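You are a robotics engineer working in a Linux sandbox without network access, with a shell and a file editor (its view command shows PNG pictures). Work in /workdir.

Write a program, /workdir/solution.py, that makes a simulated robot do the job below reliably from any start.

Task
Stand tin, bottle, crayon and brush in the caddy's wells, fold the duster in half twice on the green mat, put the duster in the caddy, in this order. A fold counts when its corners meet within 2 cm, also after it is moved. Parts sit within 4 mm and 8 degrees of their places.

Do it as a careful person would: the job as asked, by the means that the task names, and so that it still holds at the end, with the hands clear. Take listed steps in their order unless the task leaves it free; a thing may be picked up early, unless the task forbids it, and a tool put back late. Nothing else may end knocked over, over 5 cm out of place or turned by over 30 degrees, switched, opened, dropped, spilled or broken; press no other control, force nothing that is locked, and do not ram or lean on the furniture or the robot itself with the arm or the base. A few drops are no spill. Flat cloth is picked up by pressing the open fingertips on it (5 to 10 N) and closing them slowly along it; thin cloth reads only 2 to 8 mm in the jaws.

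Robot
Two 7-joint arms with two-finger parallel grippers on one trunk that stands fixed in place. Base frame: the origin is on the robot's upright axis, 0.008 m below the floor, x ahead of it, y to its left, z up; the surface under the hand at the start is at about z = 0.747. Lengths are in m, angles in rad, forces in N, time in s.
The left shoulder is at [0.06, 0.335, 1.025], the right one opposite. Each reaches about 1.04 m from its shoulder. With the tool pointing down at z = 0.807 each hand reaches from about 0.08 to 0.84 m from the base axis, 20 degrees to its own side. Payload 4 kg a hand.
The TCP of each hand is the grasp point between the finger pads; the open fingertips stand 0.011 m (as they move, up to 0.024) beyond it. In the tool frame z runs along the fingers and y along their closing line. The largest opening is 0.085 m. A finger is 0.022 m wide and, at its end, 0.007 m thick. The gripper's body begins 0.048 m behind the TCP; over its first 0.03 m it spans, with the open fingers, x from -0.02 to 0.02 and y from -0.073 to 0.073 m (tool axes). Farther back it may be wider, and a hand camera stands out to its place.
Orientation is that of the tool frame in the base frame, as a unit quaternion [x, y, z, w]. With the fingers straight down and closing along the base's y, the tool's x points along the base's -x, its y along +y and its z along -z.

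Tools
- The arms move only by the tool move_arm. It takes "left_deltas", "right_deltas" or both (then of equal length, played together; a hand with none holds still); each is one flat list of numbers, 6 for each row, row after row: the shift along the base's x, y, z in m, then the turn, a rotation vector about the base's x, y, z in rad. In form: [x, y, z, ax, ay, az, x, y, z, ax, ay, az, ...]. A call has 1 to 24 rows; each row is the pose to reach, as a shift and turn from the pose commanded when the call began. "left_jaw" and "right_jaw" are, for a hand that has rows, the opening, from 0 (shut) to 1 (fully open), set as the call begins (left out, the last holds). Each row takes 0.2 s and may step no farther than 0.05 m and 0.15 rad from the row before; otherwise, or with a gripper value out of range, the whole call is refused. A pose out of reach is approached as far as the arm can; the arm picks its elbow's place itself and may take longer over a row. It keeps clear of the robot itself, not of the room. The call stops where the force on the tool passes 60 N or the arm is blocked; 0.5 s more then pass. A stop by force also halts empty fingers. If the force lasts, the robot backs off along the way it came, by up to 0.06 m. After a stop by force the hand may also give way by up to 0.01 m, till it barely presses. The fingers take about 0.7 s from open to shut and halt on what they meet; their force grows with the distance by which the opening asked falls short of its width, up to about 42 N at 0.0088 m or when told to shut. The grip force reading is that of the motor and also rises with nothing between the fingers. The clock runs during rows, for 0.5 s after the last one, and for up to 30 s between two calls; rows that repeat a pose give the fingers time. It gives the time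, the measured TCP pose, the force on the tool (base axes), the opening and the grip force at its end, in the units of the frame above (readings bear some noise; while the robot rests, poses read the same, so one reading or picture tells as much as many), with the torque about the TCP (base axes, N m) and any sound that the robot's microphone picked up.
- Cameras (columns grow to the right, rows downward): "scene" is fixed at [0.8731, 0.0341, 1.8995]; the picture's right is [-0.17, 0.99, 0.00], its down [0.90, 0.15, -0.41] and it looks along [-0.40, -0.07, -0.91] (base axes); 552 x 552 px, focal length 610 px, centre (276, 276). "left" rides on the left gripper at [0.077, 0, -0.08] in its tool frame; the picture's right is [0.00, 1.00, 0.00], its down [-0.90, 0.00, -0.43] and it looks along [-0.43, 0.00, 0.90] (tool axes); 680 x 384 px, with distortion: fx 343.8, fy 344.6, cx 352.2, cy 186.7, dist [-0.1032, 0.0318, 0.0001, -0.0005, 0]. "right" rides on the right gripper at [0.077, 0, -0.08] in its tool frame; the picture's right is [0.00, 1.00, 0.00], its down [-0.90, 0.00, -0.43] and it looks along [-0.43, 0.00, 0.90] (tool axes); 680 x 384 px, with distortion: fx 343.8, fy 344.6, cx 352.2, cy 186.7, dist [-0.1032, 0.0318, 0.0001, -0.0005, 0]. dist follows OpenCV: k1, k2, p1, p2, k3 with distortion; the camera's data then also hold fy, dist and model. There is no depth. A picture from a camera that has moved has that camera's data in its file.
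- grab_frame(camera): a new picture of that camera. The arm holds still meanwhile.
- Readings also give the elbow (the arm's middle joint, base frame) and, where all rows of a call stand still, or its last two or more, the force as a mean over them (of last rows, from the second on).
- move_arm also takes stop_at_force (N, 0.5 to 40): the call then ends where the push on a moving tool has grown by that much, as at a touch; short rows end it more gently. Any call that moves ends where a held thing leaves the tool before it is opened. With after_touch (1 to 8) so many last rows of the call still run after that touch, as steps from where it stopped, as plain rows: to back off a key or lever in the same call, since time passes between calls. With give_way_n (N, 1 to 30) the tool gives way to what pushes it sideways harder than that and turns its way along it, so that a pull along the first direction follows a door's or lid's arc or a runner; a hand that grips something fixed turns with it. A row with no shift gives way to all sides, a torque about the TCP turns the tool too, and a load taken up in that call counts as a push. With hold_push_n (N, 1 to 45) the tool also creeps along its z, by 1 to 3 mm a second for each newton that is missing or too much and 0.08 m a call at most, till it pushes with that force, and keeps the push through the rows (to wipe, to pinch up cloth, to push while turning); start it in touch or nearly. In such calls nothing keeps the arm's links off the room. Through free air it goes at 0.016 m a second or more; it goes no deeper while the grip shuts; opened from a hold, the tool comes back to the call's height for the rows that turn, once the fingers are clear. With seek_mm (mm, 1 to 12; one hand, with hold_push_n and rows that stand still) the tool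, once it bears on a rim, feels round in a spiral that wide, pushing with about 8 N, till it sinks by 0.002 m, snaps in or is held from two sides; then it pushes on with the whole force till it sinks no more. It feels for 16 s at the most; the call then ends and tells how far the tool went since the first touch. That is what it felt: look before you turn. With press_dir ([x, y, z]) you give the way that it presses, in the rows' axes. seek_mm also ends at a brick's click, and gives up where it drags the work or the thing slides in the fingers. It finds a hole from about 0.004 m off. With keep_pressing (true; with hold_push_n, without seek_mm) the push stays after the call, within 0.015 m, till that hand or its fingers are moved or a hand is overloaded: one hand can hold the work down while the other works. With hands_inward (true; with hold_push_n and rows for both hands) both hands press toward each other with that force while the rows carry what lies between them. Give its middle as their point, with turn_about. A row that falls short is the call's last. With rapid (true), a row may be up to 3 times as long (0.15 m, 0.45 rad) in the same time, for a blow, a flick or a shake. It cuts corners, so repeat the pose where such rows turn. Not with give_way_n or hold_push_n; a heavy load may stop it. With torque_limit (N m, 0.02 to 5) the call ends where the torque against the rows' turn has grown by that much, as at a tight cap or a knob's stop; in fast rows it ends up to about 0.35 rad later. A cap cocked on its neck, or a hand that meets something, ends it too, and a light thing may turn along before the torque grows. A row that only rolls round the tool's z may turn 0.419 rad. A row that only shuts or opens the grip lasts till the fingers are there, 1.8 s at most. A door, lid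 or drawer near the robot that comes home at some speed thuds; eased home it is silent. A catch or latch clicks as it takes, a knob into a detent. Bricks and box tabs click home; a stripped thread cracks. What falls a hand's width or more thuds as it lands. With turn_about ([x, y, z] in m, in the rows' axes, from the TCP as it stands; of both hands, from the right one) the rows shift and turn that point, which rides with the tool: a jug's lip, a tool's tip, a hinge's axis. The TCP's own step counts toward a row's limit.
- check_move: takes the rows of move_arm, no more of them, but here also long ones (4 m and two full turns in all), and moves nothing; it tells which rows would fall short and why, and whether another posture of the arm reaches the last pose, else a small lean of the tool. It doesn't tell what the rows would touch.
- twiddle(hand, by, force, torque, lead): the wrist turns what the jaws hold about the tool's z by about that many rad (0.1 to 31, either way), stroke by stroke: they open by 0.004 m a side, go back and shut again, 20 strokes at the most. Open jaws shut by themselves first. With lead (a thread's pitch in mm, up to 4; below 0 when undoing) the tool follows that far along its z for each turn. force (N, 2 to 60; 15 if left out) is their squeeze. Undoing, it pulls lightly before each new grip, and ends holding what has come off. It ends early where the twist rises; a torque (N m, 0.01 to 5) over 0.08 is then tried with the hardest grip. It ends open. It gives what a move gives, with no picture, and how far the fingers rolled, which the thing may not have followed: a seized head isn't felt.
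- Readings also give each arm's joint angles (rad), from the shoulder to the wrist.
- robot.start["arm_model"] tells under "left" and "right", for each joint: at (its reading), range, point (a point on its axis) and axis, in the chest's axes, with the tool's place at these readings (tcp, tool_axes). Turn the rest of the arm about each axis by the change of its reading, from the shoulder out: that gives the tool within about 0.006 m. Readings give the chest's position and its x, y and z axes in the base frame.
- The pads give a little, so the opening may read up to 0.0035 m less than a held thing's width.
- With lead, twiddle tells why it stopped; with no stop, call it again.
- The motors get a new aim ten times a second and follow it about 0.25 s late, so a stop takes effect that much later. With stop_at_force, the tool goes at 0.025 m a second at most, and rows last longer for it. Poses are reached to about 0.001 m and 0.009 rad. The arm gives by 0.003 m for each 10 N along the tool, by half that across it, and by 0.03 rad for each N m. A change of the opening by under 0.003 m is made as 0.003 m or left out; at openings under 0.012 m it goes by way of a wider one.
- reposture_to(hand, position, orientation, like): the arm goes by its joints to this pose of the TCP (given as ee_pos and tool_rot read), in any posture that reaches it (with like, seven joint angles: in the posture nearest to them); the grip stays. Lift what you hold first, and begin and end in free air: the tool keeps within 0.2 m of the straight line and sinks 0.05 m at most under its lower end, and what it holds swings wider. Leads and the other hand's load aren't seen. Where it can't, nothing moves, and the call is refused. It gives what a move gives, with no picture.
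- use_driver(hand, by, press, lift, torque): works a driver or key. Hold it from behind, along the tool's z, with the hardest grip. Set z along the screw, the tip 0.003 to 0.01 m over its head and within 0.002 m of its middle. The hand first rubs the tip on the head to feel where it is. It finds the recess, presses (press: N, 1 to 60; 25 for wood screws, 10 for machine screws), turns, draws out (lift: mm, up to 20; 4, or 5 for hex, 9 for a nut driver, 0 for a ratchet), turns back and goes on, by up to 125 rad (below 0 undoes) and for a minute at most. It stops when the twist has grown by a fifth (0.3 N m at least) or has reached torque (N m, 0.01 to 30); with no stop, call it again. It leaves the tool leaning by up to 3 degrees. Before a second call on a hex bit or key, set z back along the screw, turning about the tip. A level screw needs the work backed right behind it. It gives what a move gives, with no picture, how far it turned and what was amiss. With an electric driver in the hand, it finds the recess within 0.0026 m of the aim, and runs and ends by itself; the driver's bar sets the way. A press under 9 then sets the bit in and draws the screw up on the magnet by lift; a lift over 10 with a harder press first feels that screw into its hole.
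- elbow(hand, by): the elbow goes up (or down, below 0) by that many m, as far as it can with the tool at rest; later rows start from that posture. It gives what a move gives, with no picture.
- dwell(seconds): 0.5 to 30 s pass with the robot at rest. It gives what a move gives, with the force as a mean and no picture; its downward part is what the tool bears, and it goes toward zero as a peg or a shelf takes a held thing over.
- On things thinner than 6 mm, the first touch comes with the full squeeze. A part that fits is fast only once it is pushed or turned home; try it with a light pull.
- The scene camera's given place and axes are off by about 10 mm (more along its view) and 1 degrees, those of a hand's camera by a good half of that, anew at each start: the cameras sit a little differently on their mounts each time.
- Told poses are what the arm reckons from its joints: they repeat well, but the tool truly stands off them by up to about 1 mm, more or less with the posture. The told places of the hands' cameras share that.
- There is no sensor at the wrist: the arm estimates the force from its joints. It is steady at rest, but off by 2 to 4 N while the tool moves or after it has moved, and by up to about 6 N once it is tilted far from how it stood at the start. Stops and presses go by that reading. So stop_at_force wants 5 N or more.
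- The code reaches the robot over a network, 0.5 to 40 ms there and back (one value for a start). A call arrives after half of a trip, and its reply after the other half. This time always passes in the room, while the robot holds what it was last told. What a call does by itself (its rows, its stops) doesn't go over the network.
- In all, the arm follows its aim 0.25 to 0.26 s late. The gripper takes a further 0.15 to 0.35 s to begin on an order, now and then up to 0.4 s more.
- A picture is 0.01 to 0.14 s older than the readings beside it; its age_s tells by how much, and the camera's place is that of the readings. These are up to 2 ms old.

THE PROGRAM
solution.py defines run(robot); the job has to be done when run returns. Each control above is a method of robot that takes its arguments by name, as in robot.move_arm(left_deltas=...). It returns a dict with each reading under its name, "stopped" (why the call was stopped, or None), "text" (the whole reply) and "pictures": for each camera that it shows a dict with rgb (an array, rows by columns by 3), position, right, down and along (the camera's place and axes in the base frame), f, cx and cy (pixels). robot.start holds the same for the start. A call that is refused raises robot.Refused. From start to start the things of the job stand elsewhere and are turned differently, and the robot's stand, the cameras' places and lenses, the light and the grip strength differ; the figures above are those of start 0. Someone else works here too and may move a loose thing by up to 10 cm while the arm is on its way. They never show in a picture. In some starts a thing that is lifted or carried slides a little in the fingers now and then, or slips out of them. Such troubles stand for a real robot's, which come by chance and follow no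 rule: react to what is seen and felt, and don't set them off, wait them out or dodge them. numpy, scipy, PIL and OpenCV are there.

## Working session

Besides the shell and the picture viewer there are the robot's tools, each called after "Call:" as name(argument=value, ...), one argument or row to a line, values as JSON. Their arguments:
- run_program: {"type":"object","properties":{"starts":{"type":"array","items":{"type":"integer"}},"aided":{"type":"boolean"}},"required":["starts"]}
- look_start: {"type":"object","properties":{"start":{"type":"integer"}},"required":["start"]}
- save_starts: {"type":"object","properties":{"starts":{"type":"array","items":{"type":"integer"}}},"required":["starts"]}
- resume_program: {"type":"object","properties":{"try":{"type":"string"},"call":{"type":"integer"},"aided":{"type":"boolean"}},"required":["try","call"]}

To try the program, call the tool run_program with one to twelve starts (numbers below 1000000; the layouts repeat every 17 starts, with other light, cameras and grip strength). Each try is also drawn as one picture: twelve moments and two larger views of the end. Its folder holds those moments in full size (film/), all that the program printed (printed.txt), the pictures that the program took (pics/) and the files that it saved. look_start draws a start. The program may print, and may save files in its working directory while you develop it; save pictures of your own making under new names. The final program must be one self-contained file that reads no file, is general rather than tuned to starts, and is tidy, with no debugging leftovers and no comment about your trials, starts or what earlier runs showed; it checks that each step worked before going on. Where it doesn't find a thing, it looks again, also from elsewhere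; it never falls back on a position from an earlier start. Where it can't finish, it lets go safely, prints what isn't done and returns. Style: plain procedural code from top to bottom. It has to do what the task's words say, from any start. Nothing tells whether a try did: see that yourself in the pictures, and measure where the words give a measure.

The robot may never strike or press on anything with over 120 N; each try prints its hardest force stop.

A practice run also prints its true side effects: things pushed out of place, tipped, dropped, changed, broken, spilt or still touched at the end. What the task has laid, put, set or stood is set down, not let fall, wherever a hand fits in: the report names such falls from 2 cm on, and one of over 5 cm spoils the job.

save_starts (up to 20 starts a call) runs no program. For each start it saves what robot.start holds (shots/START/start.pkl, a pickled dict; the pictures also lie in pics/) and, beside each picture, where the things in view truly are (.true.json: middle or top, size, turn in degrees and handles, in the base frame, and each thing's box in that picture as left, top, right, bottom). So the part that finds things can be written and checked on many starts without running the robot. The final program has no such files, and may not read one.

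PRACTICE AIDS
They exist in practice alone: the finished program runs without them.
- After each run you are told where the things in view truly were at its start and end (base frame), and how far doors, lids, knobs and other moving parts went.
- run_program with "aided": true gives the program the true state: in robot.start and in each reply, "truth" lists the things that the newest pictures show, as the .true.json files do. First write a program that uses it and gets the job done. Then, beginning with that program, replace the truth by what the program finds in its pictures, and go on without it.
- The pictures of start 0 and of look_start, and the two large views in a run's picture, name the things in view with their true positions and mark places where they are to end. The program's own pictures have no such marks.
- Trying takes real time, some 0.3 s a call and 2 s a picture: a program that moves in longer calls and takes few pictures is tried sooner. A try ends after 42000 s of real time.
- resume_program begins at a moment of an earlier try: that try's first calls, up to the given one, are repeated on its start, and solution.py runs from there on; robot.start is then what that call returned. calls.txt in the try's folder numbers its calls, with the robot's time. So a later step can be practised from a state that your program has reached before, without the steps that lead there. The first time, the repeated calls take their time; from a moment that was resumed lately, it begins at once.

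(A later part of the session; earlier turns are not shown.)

```bash
cd /workdir/dev; cat f_cloth.py; cat h_fold.py; cat y8.py; cat x_dbg.py
```

```text
# ---------------------------------------------------------------- handling cloth

def tip_pose(spot, height, axes, width=0.0):
    """The tool pose whose fingertips are over the spot, their lowest edge at this height."""
    dip = np.abs(axes[2, :2]) @ [0.011, 0.007 + width / 2]
    return at_height(spot, height + dip) - tip_reach(width) * axes[:, 2], axes


def reaching_pose(hand, spot, height, axes, width=0.0):
    """As tip_pose, the tool leaning as far as the arm needs."""
    leaned = [outward(hand, spot, lean) @ axes for lean in sorted(np.arange(-10, 20) * 0.05, key=abs)]
    poses = [tip_pose(spot, height, each, width) for each in leaned]
    return next((pose for pose in poses if in_reach(hand, *pose) and in_reach(hand, pose[0] + 0.03 * UP, pose[1])), poses[0])


def standing(hands, by=0.0):
    return {hand: [(tool_pose(hand)[0] + by, tool_pose(hand)[1])] for hand in hands}


def hands_for(first, second):
    """The hands that reach these two places without crossing."""
    return HANDS if bearing(first + [0.2, 0, 0]) > bearing(second + [0.2, 0, 0]) else HANDS[::-1]


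def level_pose(hand, spot, height, yaw):
    """A tool pose with this yaw that has both fingertips equally high over the spot, or None."""
    poses = [tip_pose(spot, height, tool_axes(yaw, lean)) for lean in sorted(np.arange(-12, 13) * 0.05, key=abs)]
    return next((pose for pose in poses if in_reach(hand, *pose) and in_reach(hand, pose[0] + 0.04 * UP, pose[1])), None)


def pinch_axes(hand, spot, ridge, spin=0.0, width=PINCH, either_way=True):
    """Tool axes that pinch a ridge with this bearing at the spot, with wrist room to turn it by `spin`; or None."""
    points, choices = obstacles(None), []
    for yaw in [ridge, ridge + np.pi][:1 + either_way]:
        twist = wrap(yaw - bearing(spot - SHOULDER[hand]))
        twist = max(abs(twist), abs(twist + spin))
        pose = level_pose(hand, spot, 0.0, yaw)
        if pose and clearance(*pose, width, points) > 0.004:
            choices.append((0.1 * twist + 3 * max(twist - 2.2, 0) + 0.2 * SENSE[hand] * pose[1][1, 0], pose[1]))
    return min(choices, key=lambda choice: choice[0], default=(0, None))[1]


def fingertips(hand):
    place, axes = tool_pose(hand)
    return place + tip_reach(0) * axes[:, 2]


def holds_cloth(hand):
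    return 0.0012 < opening(hand) < 0.02


def pinch(grips, width=PINCH):
    """Press the open fingertips down at each hand's (spot, axes), close them along the cloth and lift a little.

    Tells whether the hands hold the cloth."""
    for height, speed in ((0.03, 0.15), (0.0045, 0.05)):
        if not move(speed=speed, jaws=dict.fromkeys(grips, width),
                    **{hand: [tip_pose(spot, height + 2 * ground(spot), axes, width)] for hand, (spot, axes) in grips.items()}):
            return False
    places = {hand: tool_pose(hand)[0] for hand in grips}
    for step in [width] + list(np.arange(width - 0.008, 0.012, -0.008)) * int(width > 0.06) + [0.0]:
        move(wait=5 if step in (width, 0.0) else 1, jaws=dict.fromkeys(grips, step), **dict(PRESS, hold_push_n=10 if width > 0.06 else 7),
             **{hand: [(np.r_[places[hand][:2], tool_pose(hand)[0][2]], grips[hand][1])] for hand in grips})
    move(speed=0.05, wait=1, **standing(grips, 0.018 * UP))
    print('   pinched', {hand: (grips[hand][0][:2].round(3).tolist(), opening(hand)) for hand in grips})  # DBG
    return all(map(holds_cloth, grips))


def release(hands, stroke=np.zeros(3)):
    """Open the fingers a little, stroke the ridge that they held down along `stroke`, and lift them off the cloth."""
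    move(jaws=dict.fromkeys(hands, 0.016), wait=4, **standing(hands, 0.003 * UP))
    move(speed=0.08, **{hand: [reaching_pose(hand, fingertips(hand) + part * stroke, height, tool_pose(hand)[1], 0.016)
                               for part, height in ((0.3, 0.008), (1, 0.008), (1, 0.05))] for hand in hands})


def unpinch(hands, floor=0.0, mode='P44', out=None):
    """Press the pinched cloth down and open the fingers along it, which draws the pinched ridge flat."""
    press, width = mode[0] == 'P', PINCH if mode == 'P44' else 0.022
    poses = {hand: level_pose(hand, fingertips(hand), floor + 0.004 - 0.003 * (not press), split_turn(tool_pose(hand)[1])[0]) for hand in hands}
    if all(poses.values()) and move(speed=0.05, **{hand: [pose] for hand, pose in poses.items()}):
        if press:
            move(wait=3, **PRESS, **standing(hands))
        move(wait=4, jaws=dict.fromkeys(hands, width), **(PRESS if press else {}), **standing(hands))
        move(speed=0.1, **standing(hands, 0.04 * UP))
        if mode == 'T':
            move(wait=3, jaws=dict.fromkeys(hands, 0.004), **standing(hands, -0.012 * out))
            move(speed=0.05, **standing(hands, -0.03 * UP))
            move(speed=0.04, **standing(hands, 0.02 * out - 0.008 * UP))
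            move(wait=3, **PRESS, **standing(hands))
            move(speed=0.1, **standing(hands, 0.04 * UP))
            move(wait=1, jaws=dict.fromkeys(hands, 0.044), **standing(hands))
    else:
        release(hands)


def take_cloth(ridges, spin, width=PINCH, either_way=True):
    """Pinch up a ridge at each hand's (spot, bearing), with wrist room to turn it by `spin`. Tells whether the hands hold it."""
    grips = {hand: (spot, pinch_axes(hand, spot, ridge, spin, width, either_way)) for hand, (spot, ridge) in ridges.items()}
    if any(axes is None for _, axes in grips.values()):
        print('   no axes', ridges)  # DBG
        return False
    poses = {hand: reaching_pose(hand, spot, 0.11, axes) for hand, (spot, axes) in grips.items()}
    if len(poses) > 1:
        travel_both(poses, width)
    for hand, pose in poses.items():
        if not is_at(hand, *pose) and not travel(hand, *pose, width):
            return False
    return pinch(grips, width)


def carry_cloth(hands, steps, slack=0.0, **options):
    """Carry the pinched cloth through steps of (middle of the grips, height, turn from now, swing). Tells whether the hands held.

    Hands that are close together lean apart."""
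    middle = np.mean([fingertips(hand) for hand in hands], 0)
    paths = {hand: [] for hand in hands}
    for hand in hands:
        for centre, height, spin, swing in steps:
            arm = turn(spin * UP) @ (fingertips(hand) - middle) * [1, 1, 0]
            apart = 0.3 * (np.linalg.norm(arm) < 0.08) * np.cross(UP, unit(arm))
            axes = turn(swing + apart) @ tool_axes(split_turn(tool_pose(hand)[1])[0] + spin)
            paths[hand].append(reaching_pose(hand, centre + arm - slack / 2 * unit(arm), height, axes))
    return move(**paths, **options) and all(map(holds_cloth, hands))


def hang_up(hands, spin, place, height, slack=0.0):
    """Lift the pinched cloth to this height over the place, turning it by `spin`. Tells whether the hands held."""
    middle = np.mean([fingertips(hand) for hand in hands], 0)
    steps = [(middle + part * (place - middle), height, part * spin, 0.0) for part in np.linspace(0, 1, 5)]
    return carry_cloth(hands, steps, slack, speed=0.14, wait=4)


def lay_out(hands, spin, end, direction, length, roll=0.0, floor=0.0, slack=0.0, over=0.0):
    """Lift the pinched cloth till this length of it hangs, turn it by `spin`, and draw it down along `direction`.

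    The middle of the grips comes down at `end`, with the fingertips pointing back by `roll`. Tells whether they held."""
    drops = [(end - back * direction, floor + height, 0.0, rolled * roll * np.cross(UP, direction)) for back, height, rolled in (
        (length + 0.08, length + 0.025, 0), (length + 0.06, length + 0.005, 0), (length, length - 0.02, 0),
        (length / 2, length / 2, 0.5), (0.015, 0.025, 0.9), (0, 0.01, 1))]
    return hang_up(hands, spin, drops[0][0], drops[0][1] + over, slack) and carry_cloth(hands, drops, speed=0.1, wait=1)


def touch_pose(hand, spot, height):
    """The tool pose that has the shut fingertips at this height over the spot, with the camera on the hand's own side."""
    return reaching_pose(hand, spot, height, tool_axes(S["work"][2] - SENSE[hand] * np.pi / 2))


def drag(ways):
    """Press the shut fingertips on the cloth and draw it over the mat; `ways` has a start and an end for each hand."""
    starts = {hand: [touch_pose(hand, way[0], height) for height in (0.05, 0.02, 0.01, 0.004)] for hand, way in ways.items()}
    if move(speed=0.15, jaws=dict.fromkeys(ways, 0.0), **starts):
        move(wait=3, **PRESS, **standing(ways))
        move(speed=0.06, **PRESS, **{hand: [touch_pose(hand, way[1], 0.0015)] for hand, way in ways.items()})
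    move(speed=0.12, **standing(ways, 0.045 * UP))


# ---------------------------------------------------------------- folding the duster

def bounds(sight, along):
    """The middle of the smallest rectangle round the outline, that of its axes which is nearest to `along`, and its size along and across that."""
    angle = np.radians(cv2.minAreaRect((1000 * sight["line"][:, :2]).astype(np.float32))[2])
    frame = [0, 0, bearing(along) + wrap(angle - bearing(along), np.pi / 2)]
    points = local(frame, sight["line"])
    return placed(frame, (points.min(0) + points.max(0)) / 2), heading(frame[2]), np.ptp(points, axis=0)[:2]


def fold_once(tips):
    """Lift the open duster by its middle line, so that its halves hang together, and lay them down as one.

    It is laid askew, so that both hands get at the other middle line too."""
    aside = min(0.09, MAT_HALF[1] - 0.19 - local(S["mat"], S["work"])[1])
    centre = placed(S["work"], [0.0, aside, 0])
    middles = (tips + np.roll(tips, 1, 0)) / 2
    k = np.argmax(local(S["work"], middles)[:, 1])
    line = middles[k] - middles[k - 2]
    along, direction = unit(line + np.cross(UP, middles[k - 1] - middles[k - 3])), heading(bearing(centre + [0.2, 0, 0]) + 0.8)
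    spin = wrap(bearing(direction) - np.pi / 2 - bearing(along))
    ridges = {hand: (tips.mean(0) - SENSE[hand] * (line @ along / 2 - 0.035) * along, bearing(along)) for hand in HANDS}
    if not (take_cloth(ridges, spin) and lay_out(HANDS, spin, centre + 0.06 * direction, direction, SIDE / 2 - 0.02, roll=0.45)):
        return None
    release(HANDS, 0.045 * direction)
    sight = see_duster(centre)
    middle, along, size = bounds(sight, direction)
    print('FOLD1', size.round(3), 'area %.3f' % (sight["area"] / SIDE ** 2), gaps())  # DBG
    return (sight, along) if np.hypot(2 * size[0] - SIDE, size[1] - SIDE) < 0.03 and sight["area"] > 0.46 * SIDE ** 2 else None


def farthest(line, out):
    """The tip of an outline along `out`; where two layers end a little apart, the point between their tips."""
    return np.mean([line[np.argmax(line @ heading(bearing(out) + aside))] for aside in (-0.5, 0.5)], 0)


def make_room(hand, away, height=0.004):
    """Lean a hand that holds the cloth out of the other's way."""
    axes = turn(0.6 * np.cross(UP, away)) @ tool_axes(split_turn(tool_pose(hand)[1])[0])
    go(hand, *reaching_pose(hand, fingertips(hand), height, axes), wait=1)


def take_hem(hand, edge, out, axes, roll=0.05, width=0.036):
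    """Pin all layers with one fingertip, and push their edge up against it with the other, which starts on the bare mat."""
    spot, axes = edge - (width / 2 - 0.004) * out, turn(roll * np.cross(UP, out)) @ axes
    if not all(go(hand, *tip_pose(spot, height, axes, width), width, speed=speed) for height, speed in ((0.03, 0.15), (0.0035, 0.05))):
        return False
    place = tool_pose(hand)[0]
    for step in list(np.arange(width, 0.012, -0.005)) + [0.0]:
        go(hand, np.r_[place[:2], tool_pose(hand)[0][2]] - (width - step) / 2 * out, axes, step,
           wait=5 if step in (width, 0.0) else 1, **dict(PRESS, hold_push_n=12))
    print('   hem', hand, opening(hand))  # DBG
    return go(hand, tool_pose(hand)[0] + 0.008 * UP - 0.004 * out, axes, speed=0.05, wait=1) and holds_cloth(hand)


def corner_of(hand, near, first, second):
    """The outermost corner of the layers near this place along two directions, from the hand's camera; or None."""
    line = read_duster([look(hand)], near, 0.08)["line"]
    if not len(line):
        return None
    line = line[np.linalg.norm(line - line[np.argmax(line @ (first + second))], axis=1) < 0.035]
    return at_height((line @ first).max() * first + (line @ second).max() * second, 0)


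def gather_corner(hand, tip, out, deepest, axes):
    """Take all layers of the corner that points along `out`, with the fingers starting on the bare mat beside it.

    Gives how far behind the tip they hold it, or None."""
    yaw = split_turn(axes)[0]
    if not travel(hand, *reaching_pose(hand, tip - deepest * out - 0.015 * heading(yaw), 0.11, tool_axes(yaw)), JAW):
        return None
    line = read_duster([look(hand)], tip, 0.09)["line"]
    depths, across = (line @ out).max(initial=-1) - line @ out, line @ np.cross(UP, out)
    for inset in np.arange(deepest, 0.008, -0.001) if len(line) else []:
        swept = across[depths < inset + 0.012]
        if np.ptp(swept) < JAW - 0.005:
            spot = ((line @ out).max() - inset) * out + (swept.max() + swept.min()) / 2 * np.cross(UP, out)
            print('   gather', round(inset, 3), round(np.ptp(swept), 3))  # DBG
            return inset if pinch({hand: (spot, axes)}, np.clip(np.ptp(swept) + 0.01, 0.062, JAW)) else None
    return None


def fold_again(sight, crease):
    """Take one end of the halved duster by its edge, and turn that half over onto the other.

    Gives the tip at which the four corners meet and the way it points, or None."""
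    way, legs = np.cross(crease, UP), {}
    for hand in HANDS:
        side, inset = -SENSE[hand] * crease, S['v'][hand]
        near, far = [farthest(sight["line"], unit(end * way + side)) for end in (-1, 1)]
        axes = tool_axes(bearing(side), -0.15 if hand == "left" else -0.3)
        travel(hand, *reaching_pose(hand, near - 0.03 * side, 0.11, axes), JAW)
        near = corner_of(hand, near, -way, side)
        if near is None or not take_hem(hand, near - inset * side, -way, axes, S['v']['roll'], S['v']['width']):
            return None
        legs[hand] = (fingertips(hand), far - inset * side - S['v']['short'] * way, axes)
    target = [*far[:2], bearing(way)]  # DBG
    def oc(tag, hand='scene'):  # DBG
        peek() if hand == 'scene' else snap(hand, fingertips(hand), 0.07)  # DBG
        print('  ', tag, mm(local(target, tr('duster', 'own_corners'))).tolist(), [opening(h) for h in HANDS])  # DBG
    oc('taken', 'right')  # DBG
    for marks in (((0.15, 0.045),), ((0.35, 0.085), (0.55, 0.095)), ((0.75, 0.075), (0.92, 0.035), (1.0, 0.007))):
        if not move(speed=0.08, wait=1, **{hand: [reaching_pose(hand, start + part * (end - start), height, turn(0.6 * part * np.cross(UP, way)) @ axes)
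                                                  for part, height in marks] for hand, (start, end, axes) in legs.items()}):
            return None
        oc('carried', 'right' if len(marks) == 1 else 'scene')  # DBG
    oc('down', 'right')  # DBG
    release(HANDS, 0.045 * way)
    oc('away', 'right')  # DBG
    sight = see_duster(sight["line"].mean(0) + SIDE / 4 * way)
    middle, along, size = bounds(sight, way)
    print('FOLD2', size.round(3), 'area %.3f' % (sight["area"] / SIDE ** 2), gaps())  # DBG
    out = unit(along + np.cross(along, UP))
    print('   own', own(out))  # DBG
    return (farthest(sight["line"], out), out) if np.abs(size - SIDE / 2).max() < 0.018 else None


def stow_duster(tip, out):
    """Take the folded duster by its four loose corners, and lay it across the caddy's tray. Tells whether it lies there as it was folded."""
    check_caddy([0, 0, CADDY_TOP])
    direction = max((heading(S["caddy"][2] + np.pi / 2 + side * np.pi / 4) for side in (-1, 1)), key=lambda each: -each[1] - 0.3 * each[0])
    spin, length = wrap(bearing(direction) - bearing(out)), SIDE / np.sqrt(2) - 0.035
    axes = pinch_axes("right", tip - 0.028 * out, bearing(out), spin, JAW)
    if not (axes is not None and gather_corner("right", tip, out, 0.03, axes)
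            and lay_out(["right"], spin, placed(S["caddy"], TRAY) + 0.07 * direction, direction, length, floor=TRAY_FLOOR + 0.004,
                        over=0.09 * (np.cos(S["caddy"][2] - S["work"][2]) > 0.4))):
        return False
    look('right'); print('HELD', opening('right'), own(direction))  # DBG
    unpinch(["right"], TRAY_FLOOR + 0.004, S['v']['stow'], direction)
    sight = see_duster(placed(S["caddy"], TRAY))
    size, reach = bounds(sight, direction)[2], np.abs(local(S["caddy"], sight["line"]) - TRAY)[:, :2].max()
    print('STOWED', size.round(3), 'area %.3f' % (sight["area"] / SIDE ** 2), gaps(), round(reach, 3))  # DBG
    print('   own', own(direction))  # DBG
    return np.abs(size - SIDE / 2).max() < 0.025 and reach < TRAY_HALF + 0.008


def flip(sight, crease, kind, psi, roll, back, aside):
    way, legs = np.cross(crease, UP), {}
    for hand in HANDS:
        side = -SENSE[hand] * crease
        outs = [unit(end * way + side) for end in (-1, 1)]
        near, far = [farthest(sight["line"], out) for out in outs]
        if hand == 'left' or kind == 'edge':
            axes, inset = (tool_axes(bearing(side), -0.15), 0.025) if hand == "left" else (tool_axes(bearing(-side), 0.45), 0.015)
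            travel(hand, *reaching_pose(hand, near - 0.03 * side * (hand == 'left'), 0.11, axes), JAW)
            near = corner_of(hand, near, -way, side)
            take_hem(hand, near - inset * side, -way, axes, *((0.05, 0.036) if hand == 'left' else (0.03, 0.046)))
            legs[hand] = (fingertips(hand), far - inset * side - (0.03 if hand == 'left' else back) * way, split_turn(axes), split_turn(turn(roll * np.cross(UP, way)) @ axes))
        else:
            axes = tool_axes(bearing(-outs[0]), 0.35)
            gather_corner(hand, near, outs[0], 0.02, axes)
            legs[hand] = (fingertips(hand), far - back * way - aside * side, split_turn(axes), (bearing(-outs[0]) + psi, np.cross(UP, roll * way + 0.45 * side)))
    target = [*far[:2], bearing(way)]
    def oc(tag, hand='scene'):
        peek() if hand == 'scene' else snap(hand, fingertips(hand), 0.07)
        print('  ', tag, mm(local(target, tr('duster', 'own_corners'))).tolist(), [opening(h) for h in HANDS])
    for marks in (((0.15, 0.045), (0.35, 0.085), (0.55, 0.095)), ((0.75, 0.075), (0.92, 0.035), (1.0, 0.007))):
        move(speed=0.08, wait=1, **{hand: [
                reaching_pose(hand, start + part * (end - start), height,
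                              turn(first[1] + part * (last[1] - first[1])) @ tool_axes(first[0] + part * wrap(last[0] - first[0])))
                for part, height in marks] for hand, (start, end, first, last) in legs.items()})
        oc('carried', 'right' if marks[-1][0] == 1 else 'scene')
    set_jaw('right', 0.04); oc('open', 'right')
    shift('right', -0.07 * tool_pose('right')[1][:, 2], speed=0.06)
    oc('away', 'right')
    release(['left'], 0.045 * way)
    sight = see_duster(sight["line"].mean(0) + SIDE / 4 * way)
    middle, along, size = bounds(sight, way)
    print('FOLD2', size.round(3), 'area %.3f' % (sight["area"] / SIDE ** 2), gaps())
def run(robot):
    resume(robot)
    try:
        centre = at_height(S["work"], 0) + [0, 0.09, 0]
        global sketch
        old, sketch = sketch, lambda s, c, h: h > 0.3 and len(PICS) > 3 and old(s, c, h)
        sight = see_duster(centre)
        middle, crease, size = bounds(sight, heading(bearing(centre + [0.2, 0, 0]) + 0.8))
        v = [('gather', 1.57, 0.6, 0.018, 0.014), ('gather', 0.8, 0.6, 0.024, 0.018), ('edge', 0, 0.7, 0.038, 0)][turn_number()]
        print(v); flip(sight, crease, *v)
    except Exception as e:
        import traceback; traceback.print_exc(file=LOG)
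    finally:
        save()


import pickle, time, sys
PICS = []
NAMES = {'tin': 'wax tin', 'bottle': 'oil bottle', 'crayon': 'filler crayon', 'brush': 'buffing brush'}
np.set_printoptions(suppress=True, linewidth=200)
def keep(view, reply):
    f = sys._getframe(2); tags = []
    while f is not None and len(tags) < 3: tags.append(f.f_code.co_name); f = f.f_back
    PICS.append(dict(view, truth=reply.get('truth'), tag='<'.join(tags), t=S['now']['time'], S={k: (dict(v) if isinstance(v, dict) else v) for k, v in S.items() if k not in ('robot', 'now', 'truth')}))
    for t in reply.get('truth') or []:
        S.setdefault('truth', {})[t['name'] + ('' if 'centre' in t else ' top')] = t
def tr(name, key=None):
    t = S.get('truth', {}).get(NAMES.get(name, name))
    if t is None: return np.nan if key else ''
    return np.array(t[key]) if key else ' '.join(str(t[k]) for k in ('centre', 'yaw', 'tilt', 'own_corners', 'lies_open') if k in t)
def save():
    pickle.dump(PICS, open('pics.pkl', 'wb'))
def say(tag, h):
    n = S['now']
    extra = [l for l in n['text'].split('\n') if not l.startswith(('left_', 'right_', 'time', 'chest', 'left joints', 'right joints'))]
    print(tag, n['time'], h, n[h + '_ee_pos'], 'F', n[h + '_ft_force'], 'w', n[h + '_gripper_width'], 'gf', n[h + '_gripper_force'], 'q', np.round(n[h + '_joint angles'], 1).tolist(), [e[:150] for e in extra] or '')
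_print = print
LOG = open('log.txt', 'w')
def print(*a):
    _print('%3d' % len(PICS), *a, file=LOG, flush=True)

MOVES = open('moves.txt', 'w')
def trace(paths):
    n = S['now']
    for h in paths: _print(len(PICS), n['time'], h, n[h + '_ee_pos'], np.round(n[h + '_joint angles'], 1).tolist(), n[h + '_ft_force'], n[h + '_gripper_width'], file=MOVES, flush=True)

def ortho(views, centre, half, n=360):
    g = level_grid(centre, half, 2 * half / n, 0.001)[:n, :n][::-1, ::-1]
    num = den = 0
    for k, v in enumerate(views):
        px = project(v, g); w = (sample(unhidden(v), px) + 1e-3) * sample(np.ones(v['rgb'].shape[:2]), px) * (1 if k == 0 else 1e-2)
        num = num + sample(v['rgb'], px) * w[..., None]; den = den + w[..., None]
    a = np.ascontiguousarray((num / np.maximum(den, 1e-9)).astype(np.uint8))
    return a, lambda p: (int((centre[1] + half - p[1]) / (2 * half) * n - .5), int((centre[0] + half - p[0]) / (2 * half) * n - .5))
def sketch(s, centre, half):
    if half > .3 and len(s['line']): centre = (s['line'].max(0) + s['line'].min(0)) / 2; half = max(.13, np.ptp(s['line'], axis=0).max() / 2 + .03)
    a, px = ortho(s['views'], centre, half)
    for p in s['line'][::2]: cv2.circle(a, px(p), 0, (0, 255, 255))
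    for c in s['corners']: cv2.circle(a, px(c['tip']), 3, (255, 0, 0)); cv2.putText(a, '%d' % (100 * c['rating']), px(c['tip']), 0, .45, (255, 255, 255))
    oc = tr('duster', 'own_corners')
    if np.ndim(oc):
        for p in oc: cv2.drawMarker(a, px(p), (0, 0, 255), cv2.MARKER_CROSS, 7)
        for c in s['corners']:
            if c['rating'] > .08: print('      corner', c['tip'][:2].round(3), 'r %.2f' % c['rating'], np.round(c['info'], 1), np.round(c['lengths'], 2), 'd %.0f' % (1000 * np.linalg.norm(oc - c['tip'], axis=1).min()))
    print('  duster area %.4f' % s['area'], tr('duster'))
    cv2.putText(a, str(len(PICS)), (3, 14), 0, .5, (255, 255, 255))
    cv2.imwrite('d%03d.png' % len(PICS), a[..., ::-1])
def peek():
    a = look('scene')['rgb']; a = cv2.resize(a[60:500, 80:520], (360, 360), interpolation=cv2.INTER_AREA)
    print('  peek', [opening(h) for h in HANDS], tr('duster'))
    cv2.putText(a, str(len(PICS)), (3, 14), 0, .5, (255, 255, 255)); cv2.imwrite('d%03d.png' % len(PICS), a[..., ::-1])
def resume(robot):
    import glob
    d = min((pickle.load(open(f, 'rb')) for f in glob.glob('/workdir/dev/rp/*.pkl')), key=lambda d: abs(d['t'] - robot.start['time']) / 100 + np.linalg.norm(d['p'] - robot.start['left_ee_pos']))
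    S.clear(); S.update(d['S']); S.update(robot=robot, now=robot.start); S.setdefault('grip', {})
def snap(hand, p, half=0.06):
    v = look(hand); c = project(v, p); r = int(half * v['f'] / np.linalg.norm(p - v['position']))
    a = cv2.getRectSubPix(v['rgb'], (2 * r, 2 * r), (float(c[0]), float(c[1]))); a = cv2.resize(a, (360, 360), interpolation=cv2.INTER_CUBIC)
    cv2.putText(a, str(len(PICS)), (3, 14), 0, .5, (255, 255, 255)); cv2.imwrite('d%03d.png' % len(PICS), a[..., ::-1])
def gaps():
    c = tr('duster', 'own_corners')
    if not np.ndim(c): return ''
    return 'gaps %s z %s' % ([int(1000 * np.linalg.norm(c[i] - c[j])) for i, j in ((0, 1), (2, 3), (1, 2), (3, 0), (0, 2), (1, 3))], (1000 * (c[:, 2] - S['table'])).round())
def mm(a): return np.round(1000 * np.array(a)).astype(int)
def peek():
    v = look('scene'); p = tr('duster', 'centre'); c = project(v, p); r = int(0.22 * v['f'] / np.linalg.norm(p - v['position']))
    a = cv2.getRectSubPix(v['rgb'], (2 * r, 2 * r), (float(c[0]), float(c[1]))); a = cv2.resize(a, (360, 360), interpolation=cv2.INTER_CUBIC)
    print('  peek', [opening(h) for h in HANDS], gaps())
    cv2.putText(a, str(len(PICS)), (3, 14), 0, .5, (255, 255, 255)); cv2.imwrite('d%03d.png' % len(PICS), a[..., ::-1])
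def own(out):
    c = tr('duster', 'own_corners')
    return mm(local([*c.mean(0)[:2], bearing(out)], c)).tolist() if np.ndim(c) else ''
def turn_number():
    import os
    k = len(os.listdir('/workdir/dev/count')); open('/workdir/dev/count/%d' % k, 'w'); return k
```

```bash
cd /workdir/dev; cat e_sight.py; cat g_spread.py; cat z_run.py y2.py; cat r.sh w.sh l.sh rp.py sub.py
```

```text
# ---------------------------------------------------------------- seeing the duster

def choose_workplace():
    """The frame of the square on which the duster is spread: on the mat, clear of the caddy and before the robot."""
    rim = local(S["mat"], placed(S["caddy"], outline(*CADDY_HALF, 0, 0, 0.01)[0]))
    ahead = max(-MAT_HALF[0] + 0.045 + SIDE / 2, local(S["mat"], [0.52, 0.05, 0])[0])
    aside = np.clip(local(S["mat"], [0.5, 0.02, 0])[1], rim[:, 1].max() + 0.06 + SIDE / 2, MAT_HALF[1] - 0.04 - SIDE / 2)
    S["work"] = np.r_[placed(S["mat"], [ahead, aside, 0])[:2], S["mat"][2]]


def duster_outline(views, centre, half):
    """The duster's outline as points 2 mm apart, anticlockwise, and for each whether the mat shows beside it."""
    grid = level_grid(centre, half, 0.001, 0.001)
    cloth, seen = True, False
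    for view in views:
        pixels = project(view, grid)
        shows = sample(unhidden(view), pixels) > 0.99
        cloth, seen = cloth & ((sample(colours(view)["cloth"], pixels) > 0.6) | ~shows), seen | shows
    seen &= (np.abs(local(S["mat"], grid)[..., :2]) < MAT_HALF - 0.004).all(-1)
    patch = largest_patch(cv2.morphologyEx((cloth & seen).astype(np.uint8), cv2.MORPH_OPEN, np.ones((3, 3))))
    if patch.sum() < 800:
        return np.zeros((0, 3)), np.zeros(0, bool)
    column, row = max(cv2.findContours(patch.astype(np.uint8), cv2.RETR_EXTERNAL, cv2.CHAIN_APPROX_NONE)[0], key=len)[:, 0].T
    line = ndimage.gaussian_filter1d(grid[row, column], 1.5, axis=0, mode="wrap")
    run = np.cumsum(np.linalg.norm(line - np.roll(line, 1, 0), axis=1))
    picks = np.searchsorted(run, np.arange(0, run[-1], 0.002))
    return line[picks], cv2.erode(seen.astype(np.uint8), np.ones((5, 5)), borderValue=0)[row, column][picks] > 0


def fit_line(points):
    """A point on the line through these points, its direction along them and how far they stray from it."""
    middle = points.mean(0)
    along = np.linalg.svd(points - middle, full_matrices=False)[2][0]
    along = along * np.sign(along @ (points[-1] - points[0]))
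    return middle, along, np.cross(points - middle, along)[:, 2].std()


def find_corners(views, line, clear):
    """The pointed places of an outline, each with its tip, its two sides and how much it looks like a flat corner (0 to 1)."""
    if len(line) < 50:
        return []
    back, ahead = unit(np.roll(line, 12, 0) - line), unit(np.roll(line, -12, 0) - line)
    angles = np.arctan2(np.cross(ahead, back)[:, 2], (ahead * back).sum(1)) % (2 * np.pi)
    corners = []
    for i in np.flatnonzero((angles < 2.45) & (angles == ndimage.minimum_filter1d(angles, 21, mode="wrap")) & clear):
        arms = [np.take(line, i + way * np.arange(3, min(160, len(line) // 2)), axis=0, mode="wrap") for way in (1, -1)]
        (first, along, stray), (second, other, other_stray) = [fit_line(arm[:17]) for arm in arms]
        angle = np.arctan2(np.cross(along, other)[2], along @ other)
        tip = first + along * np.cross(second - first, other)[2] / max(np.sin(angle), 0.1)
        blunt = np.linalg.norm(tip - line[i])
        tip = tip if blunt < 0.008 else line[i]
        lengths = [next((0.002 * n for n in range(10, len(arm), 3) if fit_line(arm[:n])[2] > 0.0007 + 0.000012 * n), 0.002 * len(arm)) for arm in arms]
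        wedge = tip + np.array([a * along + b * other for a in np.arange(0.005, 0.055, 0.0025) for b in np.arange(0.005, 0.06 - a, 0.0025)])
        shades = [sample(cv2.GaussianBlur(contrast_image(view), (0, 0), 1.0), project(view, wedge)) for view in views
                  if sample(unhidden(view), project(view, wedge)).min() > 0.99]
        uneven = np.mean([np.linalg.norm(shade.std(0)) for shade in shades]) if shades else 3.0
        height = max(end_height(views, tip, -unit(3 * a + b)) for a, b in ((along, other), (other, along)))
        doubt = np.sum(np.square([(angle - np.pi / 2) / 0.15, max(stray, other_stray) / 0.0012, blunt / 0.008, uneven / 4, height / 0.007]))
        corners.append(dict(tip=tip, index=i, sides=(along, other), lengths=lengths, angle=angle, inward=unit(along + other), rating=1 / (1 + doubt),
                            pointed=1.05 < angle < 1.85 and blunt < 0.006))
        corners[-1]["info"] = (np.degrees(angle), 1000 * max(stray, other_stray), 1000 * blunt, uneven, 1000 * height)  # DBG
    return corners


def straight_edges(sight):
    """The long straight stretches of the outline, as (first end, second end) anticlockwise."""
    line = sight["line"]
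    for first in range(0, len(line), 3):
        for count in range(min(164, len(line) // 2), 84, -4):
            picks = (first + np.arange(count)) % len(line)
            middle, along, _ = fit_line(line[picks])
            if np.abs(np.cross(line[picks] - middle, along)[:, 2]).max() < 0.006 and sight["clear"][picks].all():
                yield tuple(middle + along * ((line[end] - middle) @ along) for end in picks[[0, -1]])
                break


def end_height(views, end, out):
    """How high the duster stands where it ends along `out`, from how differently the two cameras see that end."""
    grid = level_grid(end, 0.04, 0.0005, 0.001)
    reaches, slopes = [], []
    for view in views:
        camera = camera_pose(view)[0]
        patch = largest_patch(sample(colours(view)["cloth"], project(view, grid)) > 0.6)
        reaches.append((grid[patch] @ out).max(initial=end @ out))
        slopes.append((end - camera) @ out / (camera[2] - S["table"]))
    return (reaches[0] - reaches[-1]) * (slopes[0] - slopes[-1]) / max((slopes[0] - slopes[-1]) ** 2, 0.1)


def read_duster(views, centre, half):
    line, clear = duster_outline(views, centre, half)
    area = np.cross(line, np.roll(line, -1, 0))[:, 2].sum() / 2
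    sight = dict(views=views, line=line, clear=clear, area=area, corners=find_corners(views, line, clear))
    sketch(sight, centre, half)  # DBG
    return sight


def see_duster(centre):
    """Look down on the duster from both sides, with both hands empty."""
    for _ in range(3):
        poses = {}
        for hand in HANDS:
            yaw = S["work"][2] - SENSE[hand] * np.pi / 2
            place = at_height(centre, 0.35) + 0.14 * heading(yaw)
            poses[hand] = (place, reaching(hand, place, tool_axes(yaw)))
        travel_both(poses, JAW)
        sight = read_duster([look(hand) for hand in HANDS], centre, 0.36)
        if sight["area"] > 0.008 and np.linalg.norm((sight["line"].mean(0) - centre)[:2]) < 0.13:
            S["heap"] = np.zeros((0, 3))
            return sight
        if sight["area"] <= 0.008:
            note_duster(survey("left"))
        centre = (sight["line"] if sight["area"] > 0.008 else np.vstack([S["heap"], centre])).mean(0)
    raise RuntimeError("the duster was not found")


# ---------------------------------------------------------------- spreading the duster

def see_closely(hand, spot):
    """The duster's outline round a spot, from above it."""
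    yaw = S["work"][2] - SENSE[hand] * np.pi / 2
    travel(hand, *touch_pose(hand, spot - 0.02 * heading(yaw), 0.16), JAW)
    return read_duster([look(hand)], spot, 0.14)


def corner_toward(sight, out):
    """The corner at which the outline reaches farthest along `out`, or None where it ends blunt."""
    farthest = (sight["line"] @ out).max(initial=-1)
    pointed = [corner for corner in sight["corners"] if corner["pointed"] and corner["tip"] @ out > farthest - 0.008 and corner["inward"] @ out < -0.85]
    return max(pointed, key=lambda corner: corner["rating"], default=None)


def blunt_end(sight, out):
    """The middle of the fold at which the outline ends along `out`, and the depth of the flap that such a fold hides."""
    line = sight["line"]
    end = line[line @ out > (line @ out).max() - 0.01]
    return end.mean(0), max(np.ptp(end @ np.cross(UP, out)) / 2 - 0.005, 0.005)


def untuck(hand, near, depth, out):
    """Roll out a corner that is tucked under, by drawing the cloth back over it and out again."""
    depth = np.clip(depth, 0.015, 0.06)
    behind, way = near - (depth + 0.022) * out, (2 * depth + 0.035) * out
    print('   untuck', hand, near.round(3), round(depth, 3))  # DBG
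    travel(hand, *touch_pose(hand, behind, 0.11), 0.0)
    drag({hand: (behind, behind - way)})
    drag({hand: (near - 0.018 * out - way, near - 0.016 * out)})


def uncurl(hand, near, depth, out):
    """Stroke a corner that stands up down, and stiffen it with a pinch along its middle."""
    tip = near + depth * out
    axes = pinch_axes(hand, tip - 0.032 * out, bearing(out))
    print('   uncurl', hand, near.round(3), round(depth, 3))  # DBG
    if axes is not None and travel(hand, *reaching_pose(hand, near - 0.045 * out, 0.11, axes), 0.0):
        move(speed=0.15, **{hand: [tip_pose(near - 0.045 * out, 0.012, axes)]})
        move(speed=0.05, **{hand: [tip_pose(spot, height, axes) for spot, height in (
            (near - 0.02 * out, 0.007), (tip - 0.012 * out, 0.004), (tip - 0.012 * out, 0.03))]})
        pinch({hand: (tip - 0.032 * out, axes)})
        unpinch([hand])


def hang_by_corner(corner):
    """Lift the duster by a corner and lay it across the workplace, so that the opposite corner trails. Gives that corner, or None."""
    work = S["work"]
    direction, end = heading(work[2] + 0.8), placed(work, [0.18, 0.16, 0])
    park("right")
    close = [each for each in see_closely("left", corner["tip"])["corners"] if np.linalg.norm(each["tip"] - corner["tip"]) < 0.035]
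    if not close:
        return None
    corner = min(close, key=lambda each: np.linalg.norm(each["tip"] - corner["tip"]))
    ridge, inset = bearing(-corner["inward"]), 0.02 if corner["rating"] > 0.15 else 0.032
    spin, length = wrap(bearing(direction) - ridge), np.sqrt(2) * SIDE - inset - 0.008
    if not take_cloth({"left": (corner["tip"] + inset * corner["inward"], ridge)}, spin, PINCH if corner["rating"] > 0.2 else 0.052):
        return None
    spin = np.clip(wrist_yaw("left") + spin, -2.8, 1.5) - wrist_yaw("left")
    if not lay_out(["left"], spin, end, direction, length):
        return None
    peek()  # DBG
    near = end - length * direction
    for attempt in range(3):
        sight = see_closely("right", near)
        opposite = corner_toward(sight, -direction)
        if opposite or attempt == 2 or sight["area"] < 0.003:
            print('   kite', opposite and mm([np.linalg.norm(opposite["tip"] - end), opposite["rating"], *opposite["lengths"]]))  # DBG
            return opposite if opposite and np.linalg.norm(opposite["tip"] - end) > length - 0.035 - 0.035 * (opposite["rating"] > 0.3) else None
        near, depth = blunt_end(sight, -direction)
        untuck("right", near, depth, -direction)


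def stretch(opposite):
    """With one corner in the left hand, take the hem by the opposite corner and lay the duster down between them."""
    work = S["work"]
    side = int(opposite["lengths"][0] < min(0.09, opposite["lengths"][1]))
    hem = opposite["sides"][side]
    across = unit(opposite["inward"] - (opposite["inward"] @ hem) * hem)
    spot = opposite["tip"] + np.clip(opposite["lengths"][side] - 0.01, 0.05, 0.08) * hem + 0.022 * across
    spin = wrap(work[2] + np.pi / 2 - bearing(fingertips("left") - spot))
    if take_cloth({"right": (spot, bearing(hem))}, spin):
        lay_out(HANDS, spin, placed(work, [0.14, 0, 0]), heading(work[2]), 0.74 * SIDE, slack=0.014)


def likely_hems(sight, used):
    """The duster's straight edges, first those that most look like a whole hem; the one that faces `used` is where it was last held.

    Each is given as its direction and two ridges to take it by: on the tip of a corner, else just inside the edge."""
    hems = []
    for ends in straight_edges(sight):
        along, ridges = unit(ends[1] - ends[0]), []
        out = np.cross(along, UP)
        likeness = np.linalg.norm(ends[1] - ends[0]) - 0.15 * (out @ used > 0.9)
        for end, inward in zip(ends, (along, -along)):
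            corner = max((each for each in sight["corners"] if np.linalg.norm(each["tip"] - end) < 0.015),
                         key=lambda each: each["rating"], default=dict(rating=0.0))
            likeness += 0.15 * np.sqrt(corner["rating"])
            if corner["rating"] > 0.15:
                ridges.append((corner["tip"] + 0.016 * corner["inward"], bearing(-corner["inward"])))
            else:
                ridges.append((end + 0.045 * inward - 0.028 * out, bearing(along)))
        hems.append((likeness, along, ridges))
    hems.sort(key=lambda hem: -hem[0])
    return [hem[1:] for hem in hems if hem[0] > 0.28]


def hem_grips(hem):
    """The ridges by which each hand takes this hem, the spin that lays it across the robot and the way it then faces; or None."""
    along, (first, second) = hem
    ridges = dict(zip(hands_for(first[0], second[0]), (first, second)))
    spin = wrap(S["work"][2] + np.pi / 2 - bearing(ridges["left"][0] - ridges["right"][0]))
    if all(pinch_axes(hand, *ridge, spin) is not None for hand, ridge in ridges.items()):
        return ridges, spin, turn(spin * UP) @ np.cross(along, UP)
    return None


def fetch_duster(sight):
    """Lift the duster by any place at which the fingers have room, and lay it on the workplace."""
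    spots = level_grid(sight["line"].mean(0), 0.2, 0.015, 0).reshape(-1, 3)
    border = sight["line"][:, :2].astype(np.float32)
    inside = np.array([cv2.pointPolygonTest(border, (float(x), float(y)), True) for x, y, _ in spots])
    for spot in spots[np.argsort(-inside)[:np.sum(inside > 0.012)]]:
        for hand in sorted(HANDS, key=lambda each: np.linalg.norm(spot - SHOULDER[each])):
            for ridge in bearing(spot - SHOULDER[hand]) + np.array([0, 0.8, -0.8]):
                if ground(spot) < CADDY_TOP and pinch_axes(hand, spot, ridge) is not None:
                    print('   fetch', hand)  # DBG
                    park(other_hand(hand))
                    if take_cloth({hand: (spot, ridge)}, 0.0):
                        direction = heading(S["work"][2] + 0.8)
                        lay_out([hand], 0.0, at_height(S["work"], 0) + 0.19 * direction, direction, 0.28, over=0.14)
                    return


def lay_anew(sight, used, idle, turn_over):
    """Hang the duster up and lay it out again: by a hem if one shows, else by two opposite corners, else by any place.

    `idle` counts the layings that have not opened it further. Gives the way the held edge faces."""
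    work = S["work"]
    plan = next(filter(None, map(hem_grips, likely_hems(sight, used))), None) if idle % 3 < 2 else None
    if ground(sight["line"]).any() or not sight["corners"] or idle % 5 == 4:
        fetch_duster(sight)
        used = heading(work[2] + 0.8)
    elif plan:
        ridges, spin, used = plan
        used = -used if turn_over else used
        print('   by hem', 'over' * int(turn_over))  # DBG
        if take_cloth(ridges, spin):
            lay_out(HANDS, spin, at_height(work, 0) + (SIDE / 2 - 0.02) * used, used, SIDE - 0.03, slack=0.01)
    else:
        opposite = hang_by_corner(max(sight["corners"], key=lambda corner: np.sqrt(corner["rating"]) - corner["tip"] @ used))
        used = heading(work[2] + (0.0 if opposite else 0.8))
        if opposite:
            stretch(opposite)
    put_down()
    return used


def put_down():
    """Lay what the hands still hold of the duster on the workplace, and let go."""
    holding = [hand for hand in HANDS if holds_cloth(hand)]
    height = max((fingertips(hand)[2] - S["table"] for hand in holding), default=0.0)
    if height > 0.035:
        if len(holding) == 1:
            park(other_hand(holding[0]))
        spots = {hand: local(S["work"], fingertips(hand)) for hand in holding}
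        middle = np.mean(list(spots.values()), 0)
        way = 1.0 if middle[0] < 0 else -1.0
        move(speed=0.12, **{hand: [reaching_pose(hand, placed(S["work"], spots[hand] - middle + [way * ahead, 0, 0]), level,
                                                 tool_axes(bearing(tool_pose(hand)[1][:, 0])))
                                   for ahead, level in ((-0.45 * height, height), (0.45 * height, 0.012))] for hand in holding})
    if holding:
        unpinch(holding)


def diagonals(sight):
    """The four directions in which the corners of a nearly open duster should point, anticlockwise."""
    angle = np.radians(cv2.minAreaRect((1000 * sight["line"][:, :2]).astype(np.float32))[2])
    return [heading(angle + np.pi / 4 + quarter * np.pi / 2) for quarter in range(4)]


def dog_ear(sight, out):
    """For the corner of the nearly open duster that should point along `out`: where it is folded, how deep, and the way it unfolds."""
    line = sight["line"]
    line = line[np.linalg.norm(line - line[np.argmax(line @ out)], axis=1) < 0.12]
    frame = [0, 0, bearing(out) - np.pi / 4]
    square = placed(frame, local(frame, line).max(0))
    gaps = np.linalg.norm(line - square, axis=1)
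    near = line[gaps < gaps.min() + 0.004].mean(0)
    return near, gaps.min(), unit((square - near) * [1, 1, 0] + 0.01 * out)


def pull_flat(ways):
    """Draw two opposite corners apart, each from a start to an end."""
    ways = dict(zip(hands_for(ways[0][0], ways[1][0]), ways))
    travel_both({hand: touch_pose(hand, ways[hand][0], 0.12) for hand in HANDS}, 0.0)
    drag(ways)


def spread_duster(centre):
    """Get the duster to lie open and flat on the mat. Gives its four corners, anticlockwise."""
    used, largest, idle, shares = np.zeros(3), 0.0, 0, []
    for round_ in range(40):
        sight = see_duster(centre)
        centre, outs, share = sight["line"].mean(0), diagonals(sight), sight["area"] / SIDE ** 2
        corners = [corner_toward(sight, out) for out in outs]
        ears = [dog_ear(sight, out) for out in outs]
        tips = np.array([corner["tip"] if corner else near + depth * out for corner, (near, depth, out) in zip(corners, ears)])
        heights = [end_height(sight["views"], ear[0], out) for ear, out in zip(ears, outs)]
        sides = np.linalg.norm(tips - np.roll(tips, 1, 0), axis=1)
        spans = np.linalg.norm(tips[:2] - tips[2:], axis=1)
        lenience = 0.0003 * np.clip(round_ - 8, 0, 15)
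        curls = [k for k in range(4) if heights[k] > 0.008 + lenience]
        tucks = [k for k in range(4) if not corners[k] and ears[k][1] > 0.01 and k not in curls]
        nearly = share > 0.8 and max(ear[1] for ear in ears) < 0.06 and sight["clear"].all()
        print('ROUND', round_, S["now"]["time"], 'area %.2f' % share, ''.join(str(int(bool(c))) for c in corners), 'h', mm(heights), 'depth', mm([e[1] for e in ears]), mm(sides), mm(spans))  # DBG
        if nearly and not curls + tucks and share > 0.96 - 4 * lenience and sides.min() > SIDE - 0.007 - lenience and np.ptp(spans) < 0.008 + lenience:
            return tips
        shares.append(share)
        if not nearly or len(shares) > 2 and share < max(shares[:-2]) + 0.01 and (tucks or len(shares) > 4 or share < 0.96):
            idle, largest = (0, share) if share > min(largest + 0.03, 0.8) else (idle + 1, share if idle % 3 == 2 else largest)
            used = lay_anew(sight, used, idle, turn_over=nearly and bool(tucks))
            centre, shares = at_height(S["work"], 0), []
        elif curls + tucks and len(shares) % 2 == 0:
            for k in curls + tucks:
                hand = min(hands_for(tips[k], centre), key=lambda each: k in curls and pinch_axes(each, tips[k] - 0.02 * outs[k], bearing(outs[k])) is None)
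                park(other_hand(hand))
                (uncurl if k in curls else untuck)(hand, *ears[k])
        else:
            ways = [(near - 0.65 * depth * unfold if k in tucks else tips[k] - 0.021 * outs[k], tips.mean(0) + (SIDE / np.sqrt(2) - 0.019) * outs[k])
                    for k, (near, depth, unfold) in enumerate(ears)]
            for first in np.argsort(spans):
                pull_flat(ways[first::2])
    raise RuntimeError("the duster would not lie flat")


def run(robot):
    S.clear()
    S.update(robot=robot, now=robot.start, table=TABLE_GUESS, poses={}, grip={},
             mount={camera: np.zeros(6) for camera in HANDS + ("scene",)})
    try:
        learn_bench()
        for name in THINGS:
            stand_thing(name)
        choose_workplace()
        print('CLOTH', S["work"].round(3))
        tips = spread_duster(S["heap"].mean(0) if len(S["heap"]) else at_height(S["work"], 0))
        print('FLAT', S["now"]["time"])
        half = fold_once(tips)
        quarter = half and fold_again(*half)
        if quarter:
            check_caddy([0, 0, CADDY_TOP])
            stow_duster(*quarter)
    except RuntimeError as e:
        print('FAILED', e); _print('FAILED', e)
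    finally:
        save()


def run(robot):
    resume(robot)
    try:
        S['v'] = dict(left=0.025, right=0.019, short=0.03, roll=0.05, width=0.036, stow='N')
        tips = spread_duster(at_height(S["work"], 0))
        half = fold_once(tips)
        quarter = half and fold_again(*half)
        if quarter:
            stow_duster(*quarter)
    except Exception as e:
        import traceback; traceback.print_exc(file=LOG)
        print('FAILED', e); _print('FAILED', e)
    finally:
        save()
#!/bin/bash
# r.sh n scale ncols : logs and all pictures of the last n runs
cd /workdir; for r in $(ls runs | tail -${1:-1}); do echo $r; dev/l.sh $r "duster area|  corner |peek|left the tool"; done; ALL=1 dev/w.sh ${2:-0.75} ${3:-4} $(ls runs | tail -${1:-1})
#!/bin/bash
# w.sh scale ncols run[:first[:last]]... ; only the pictures of rounds unless ALL=1
cd /workdir; python3 - "$@" <<'P'
import sys,glob,cv2,re,os,numpy as np
sc,nc=float(sys.argv[1]),int(sys.argv[2]); ims=[]
for a in sys.argv[3:]:
    R,*ab=a.split(':'); ab=[int(x) for x in ab]+[0,9999][len(ab):]; R='runs/'+R
    ns={int(l.split()[0]) for l in open(R+'/log.txt') if re.search('ROUND|FOLD|STOWED',l)}
    ims+=[cv2.imread(f) for f in sorted(glob.glob(R+'/d[0-9]*.png')) for n in [int(f.split('/d')[-1][:3])] if ab[0]<=n<=ab[1] and (os.environ.get('ALL') or n in ns)]
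    if not os.environ.get('PACK'): ims+=[np.zeros((360,360,3),np.uint8)]*(-len(ims)%nc)
ims+=[np.zeros((360,360,3),np.uint8)]*(-len(ims)%nc)
o=np.vstack([np.hstack(ims[i:i+nc]) for i in range(0,len(ims),nc)]);cv2.imwrite('dev/t.png',cv2.resize(o,None,fx=sc,fy=sc,interpolation=cv2.INTER_AREA))
P
#!/bin/bash
# cloth part of the log, short
cd /workdir; R=${1:-$(ls -d runs/* | tail -1)}; [ -d "$R" ] || R=runs/$R
(grep -q CLOTH $R/log.txt && sed -n '/CLOTH/,$p' $R/log.txt || cat $R/log.txt) | sed 's/ gf.*q \[[^]]*\]//' | grep -Ev "${2:-duster area|  corner |peek}" | cut -c1-${3:-170}
import sys,pickle
for a in sys.argv[1:]:
    R,n=a.split(':'); n=int(n)
    P=pickle.load(open('/workdir/runs/%s/pics.pkl'%R,'rb'))[n-1]
    l=[l for l in open('/workdir/runs/%s/calls.txt'%R) if 'grab_frame' in l]
    N=len(pickle.load(open('/workdir/runs/%s/pics.pkl'%R,'rb')))
    pickle.dump(dict(S=P['S'],t=P['t'],p=P['hands']['left'][0]),open('/workdir/dev/rp/%s_%d.pkl'%(R,n),'wb'))
    print(R,n,P['t'],l[n-1+len(l)-N].strip()[:50])
def sub(f,a,b):
    f='/workdir/dev/'+f;s=open(f).read(); assert s.count(a)==1,(f,a[:60],s.count(a)); open(f,'w').write(s.replace(a,b))
def redef(f,name,b):
    import re
    f='/workdir/dev/'+f;s=open(f).read();m=re.search(r'^def %s\(.*?(?=\n\n\n|\n*\Z)'%name,s,re.S|re.M);assert m,name
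    t=s[:m.start()]+b.strip('\n')+s[m.end():] if b else s[:m.start()]+s[m.end():].lstrip('\n')
    open(f,'w').write(t)
```

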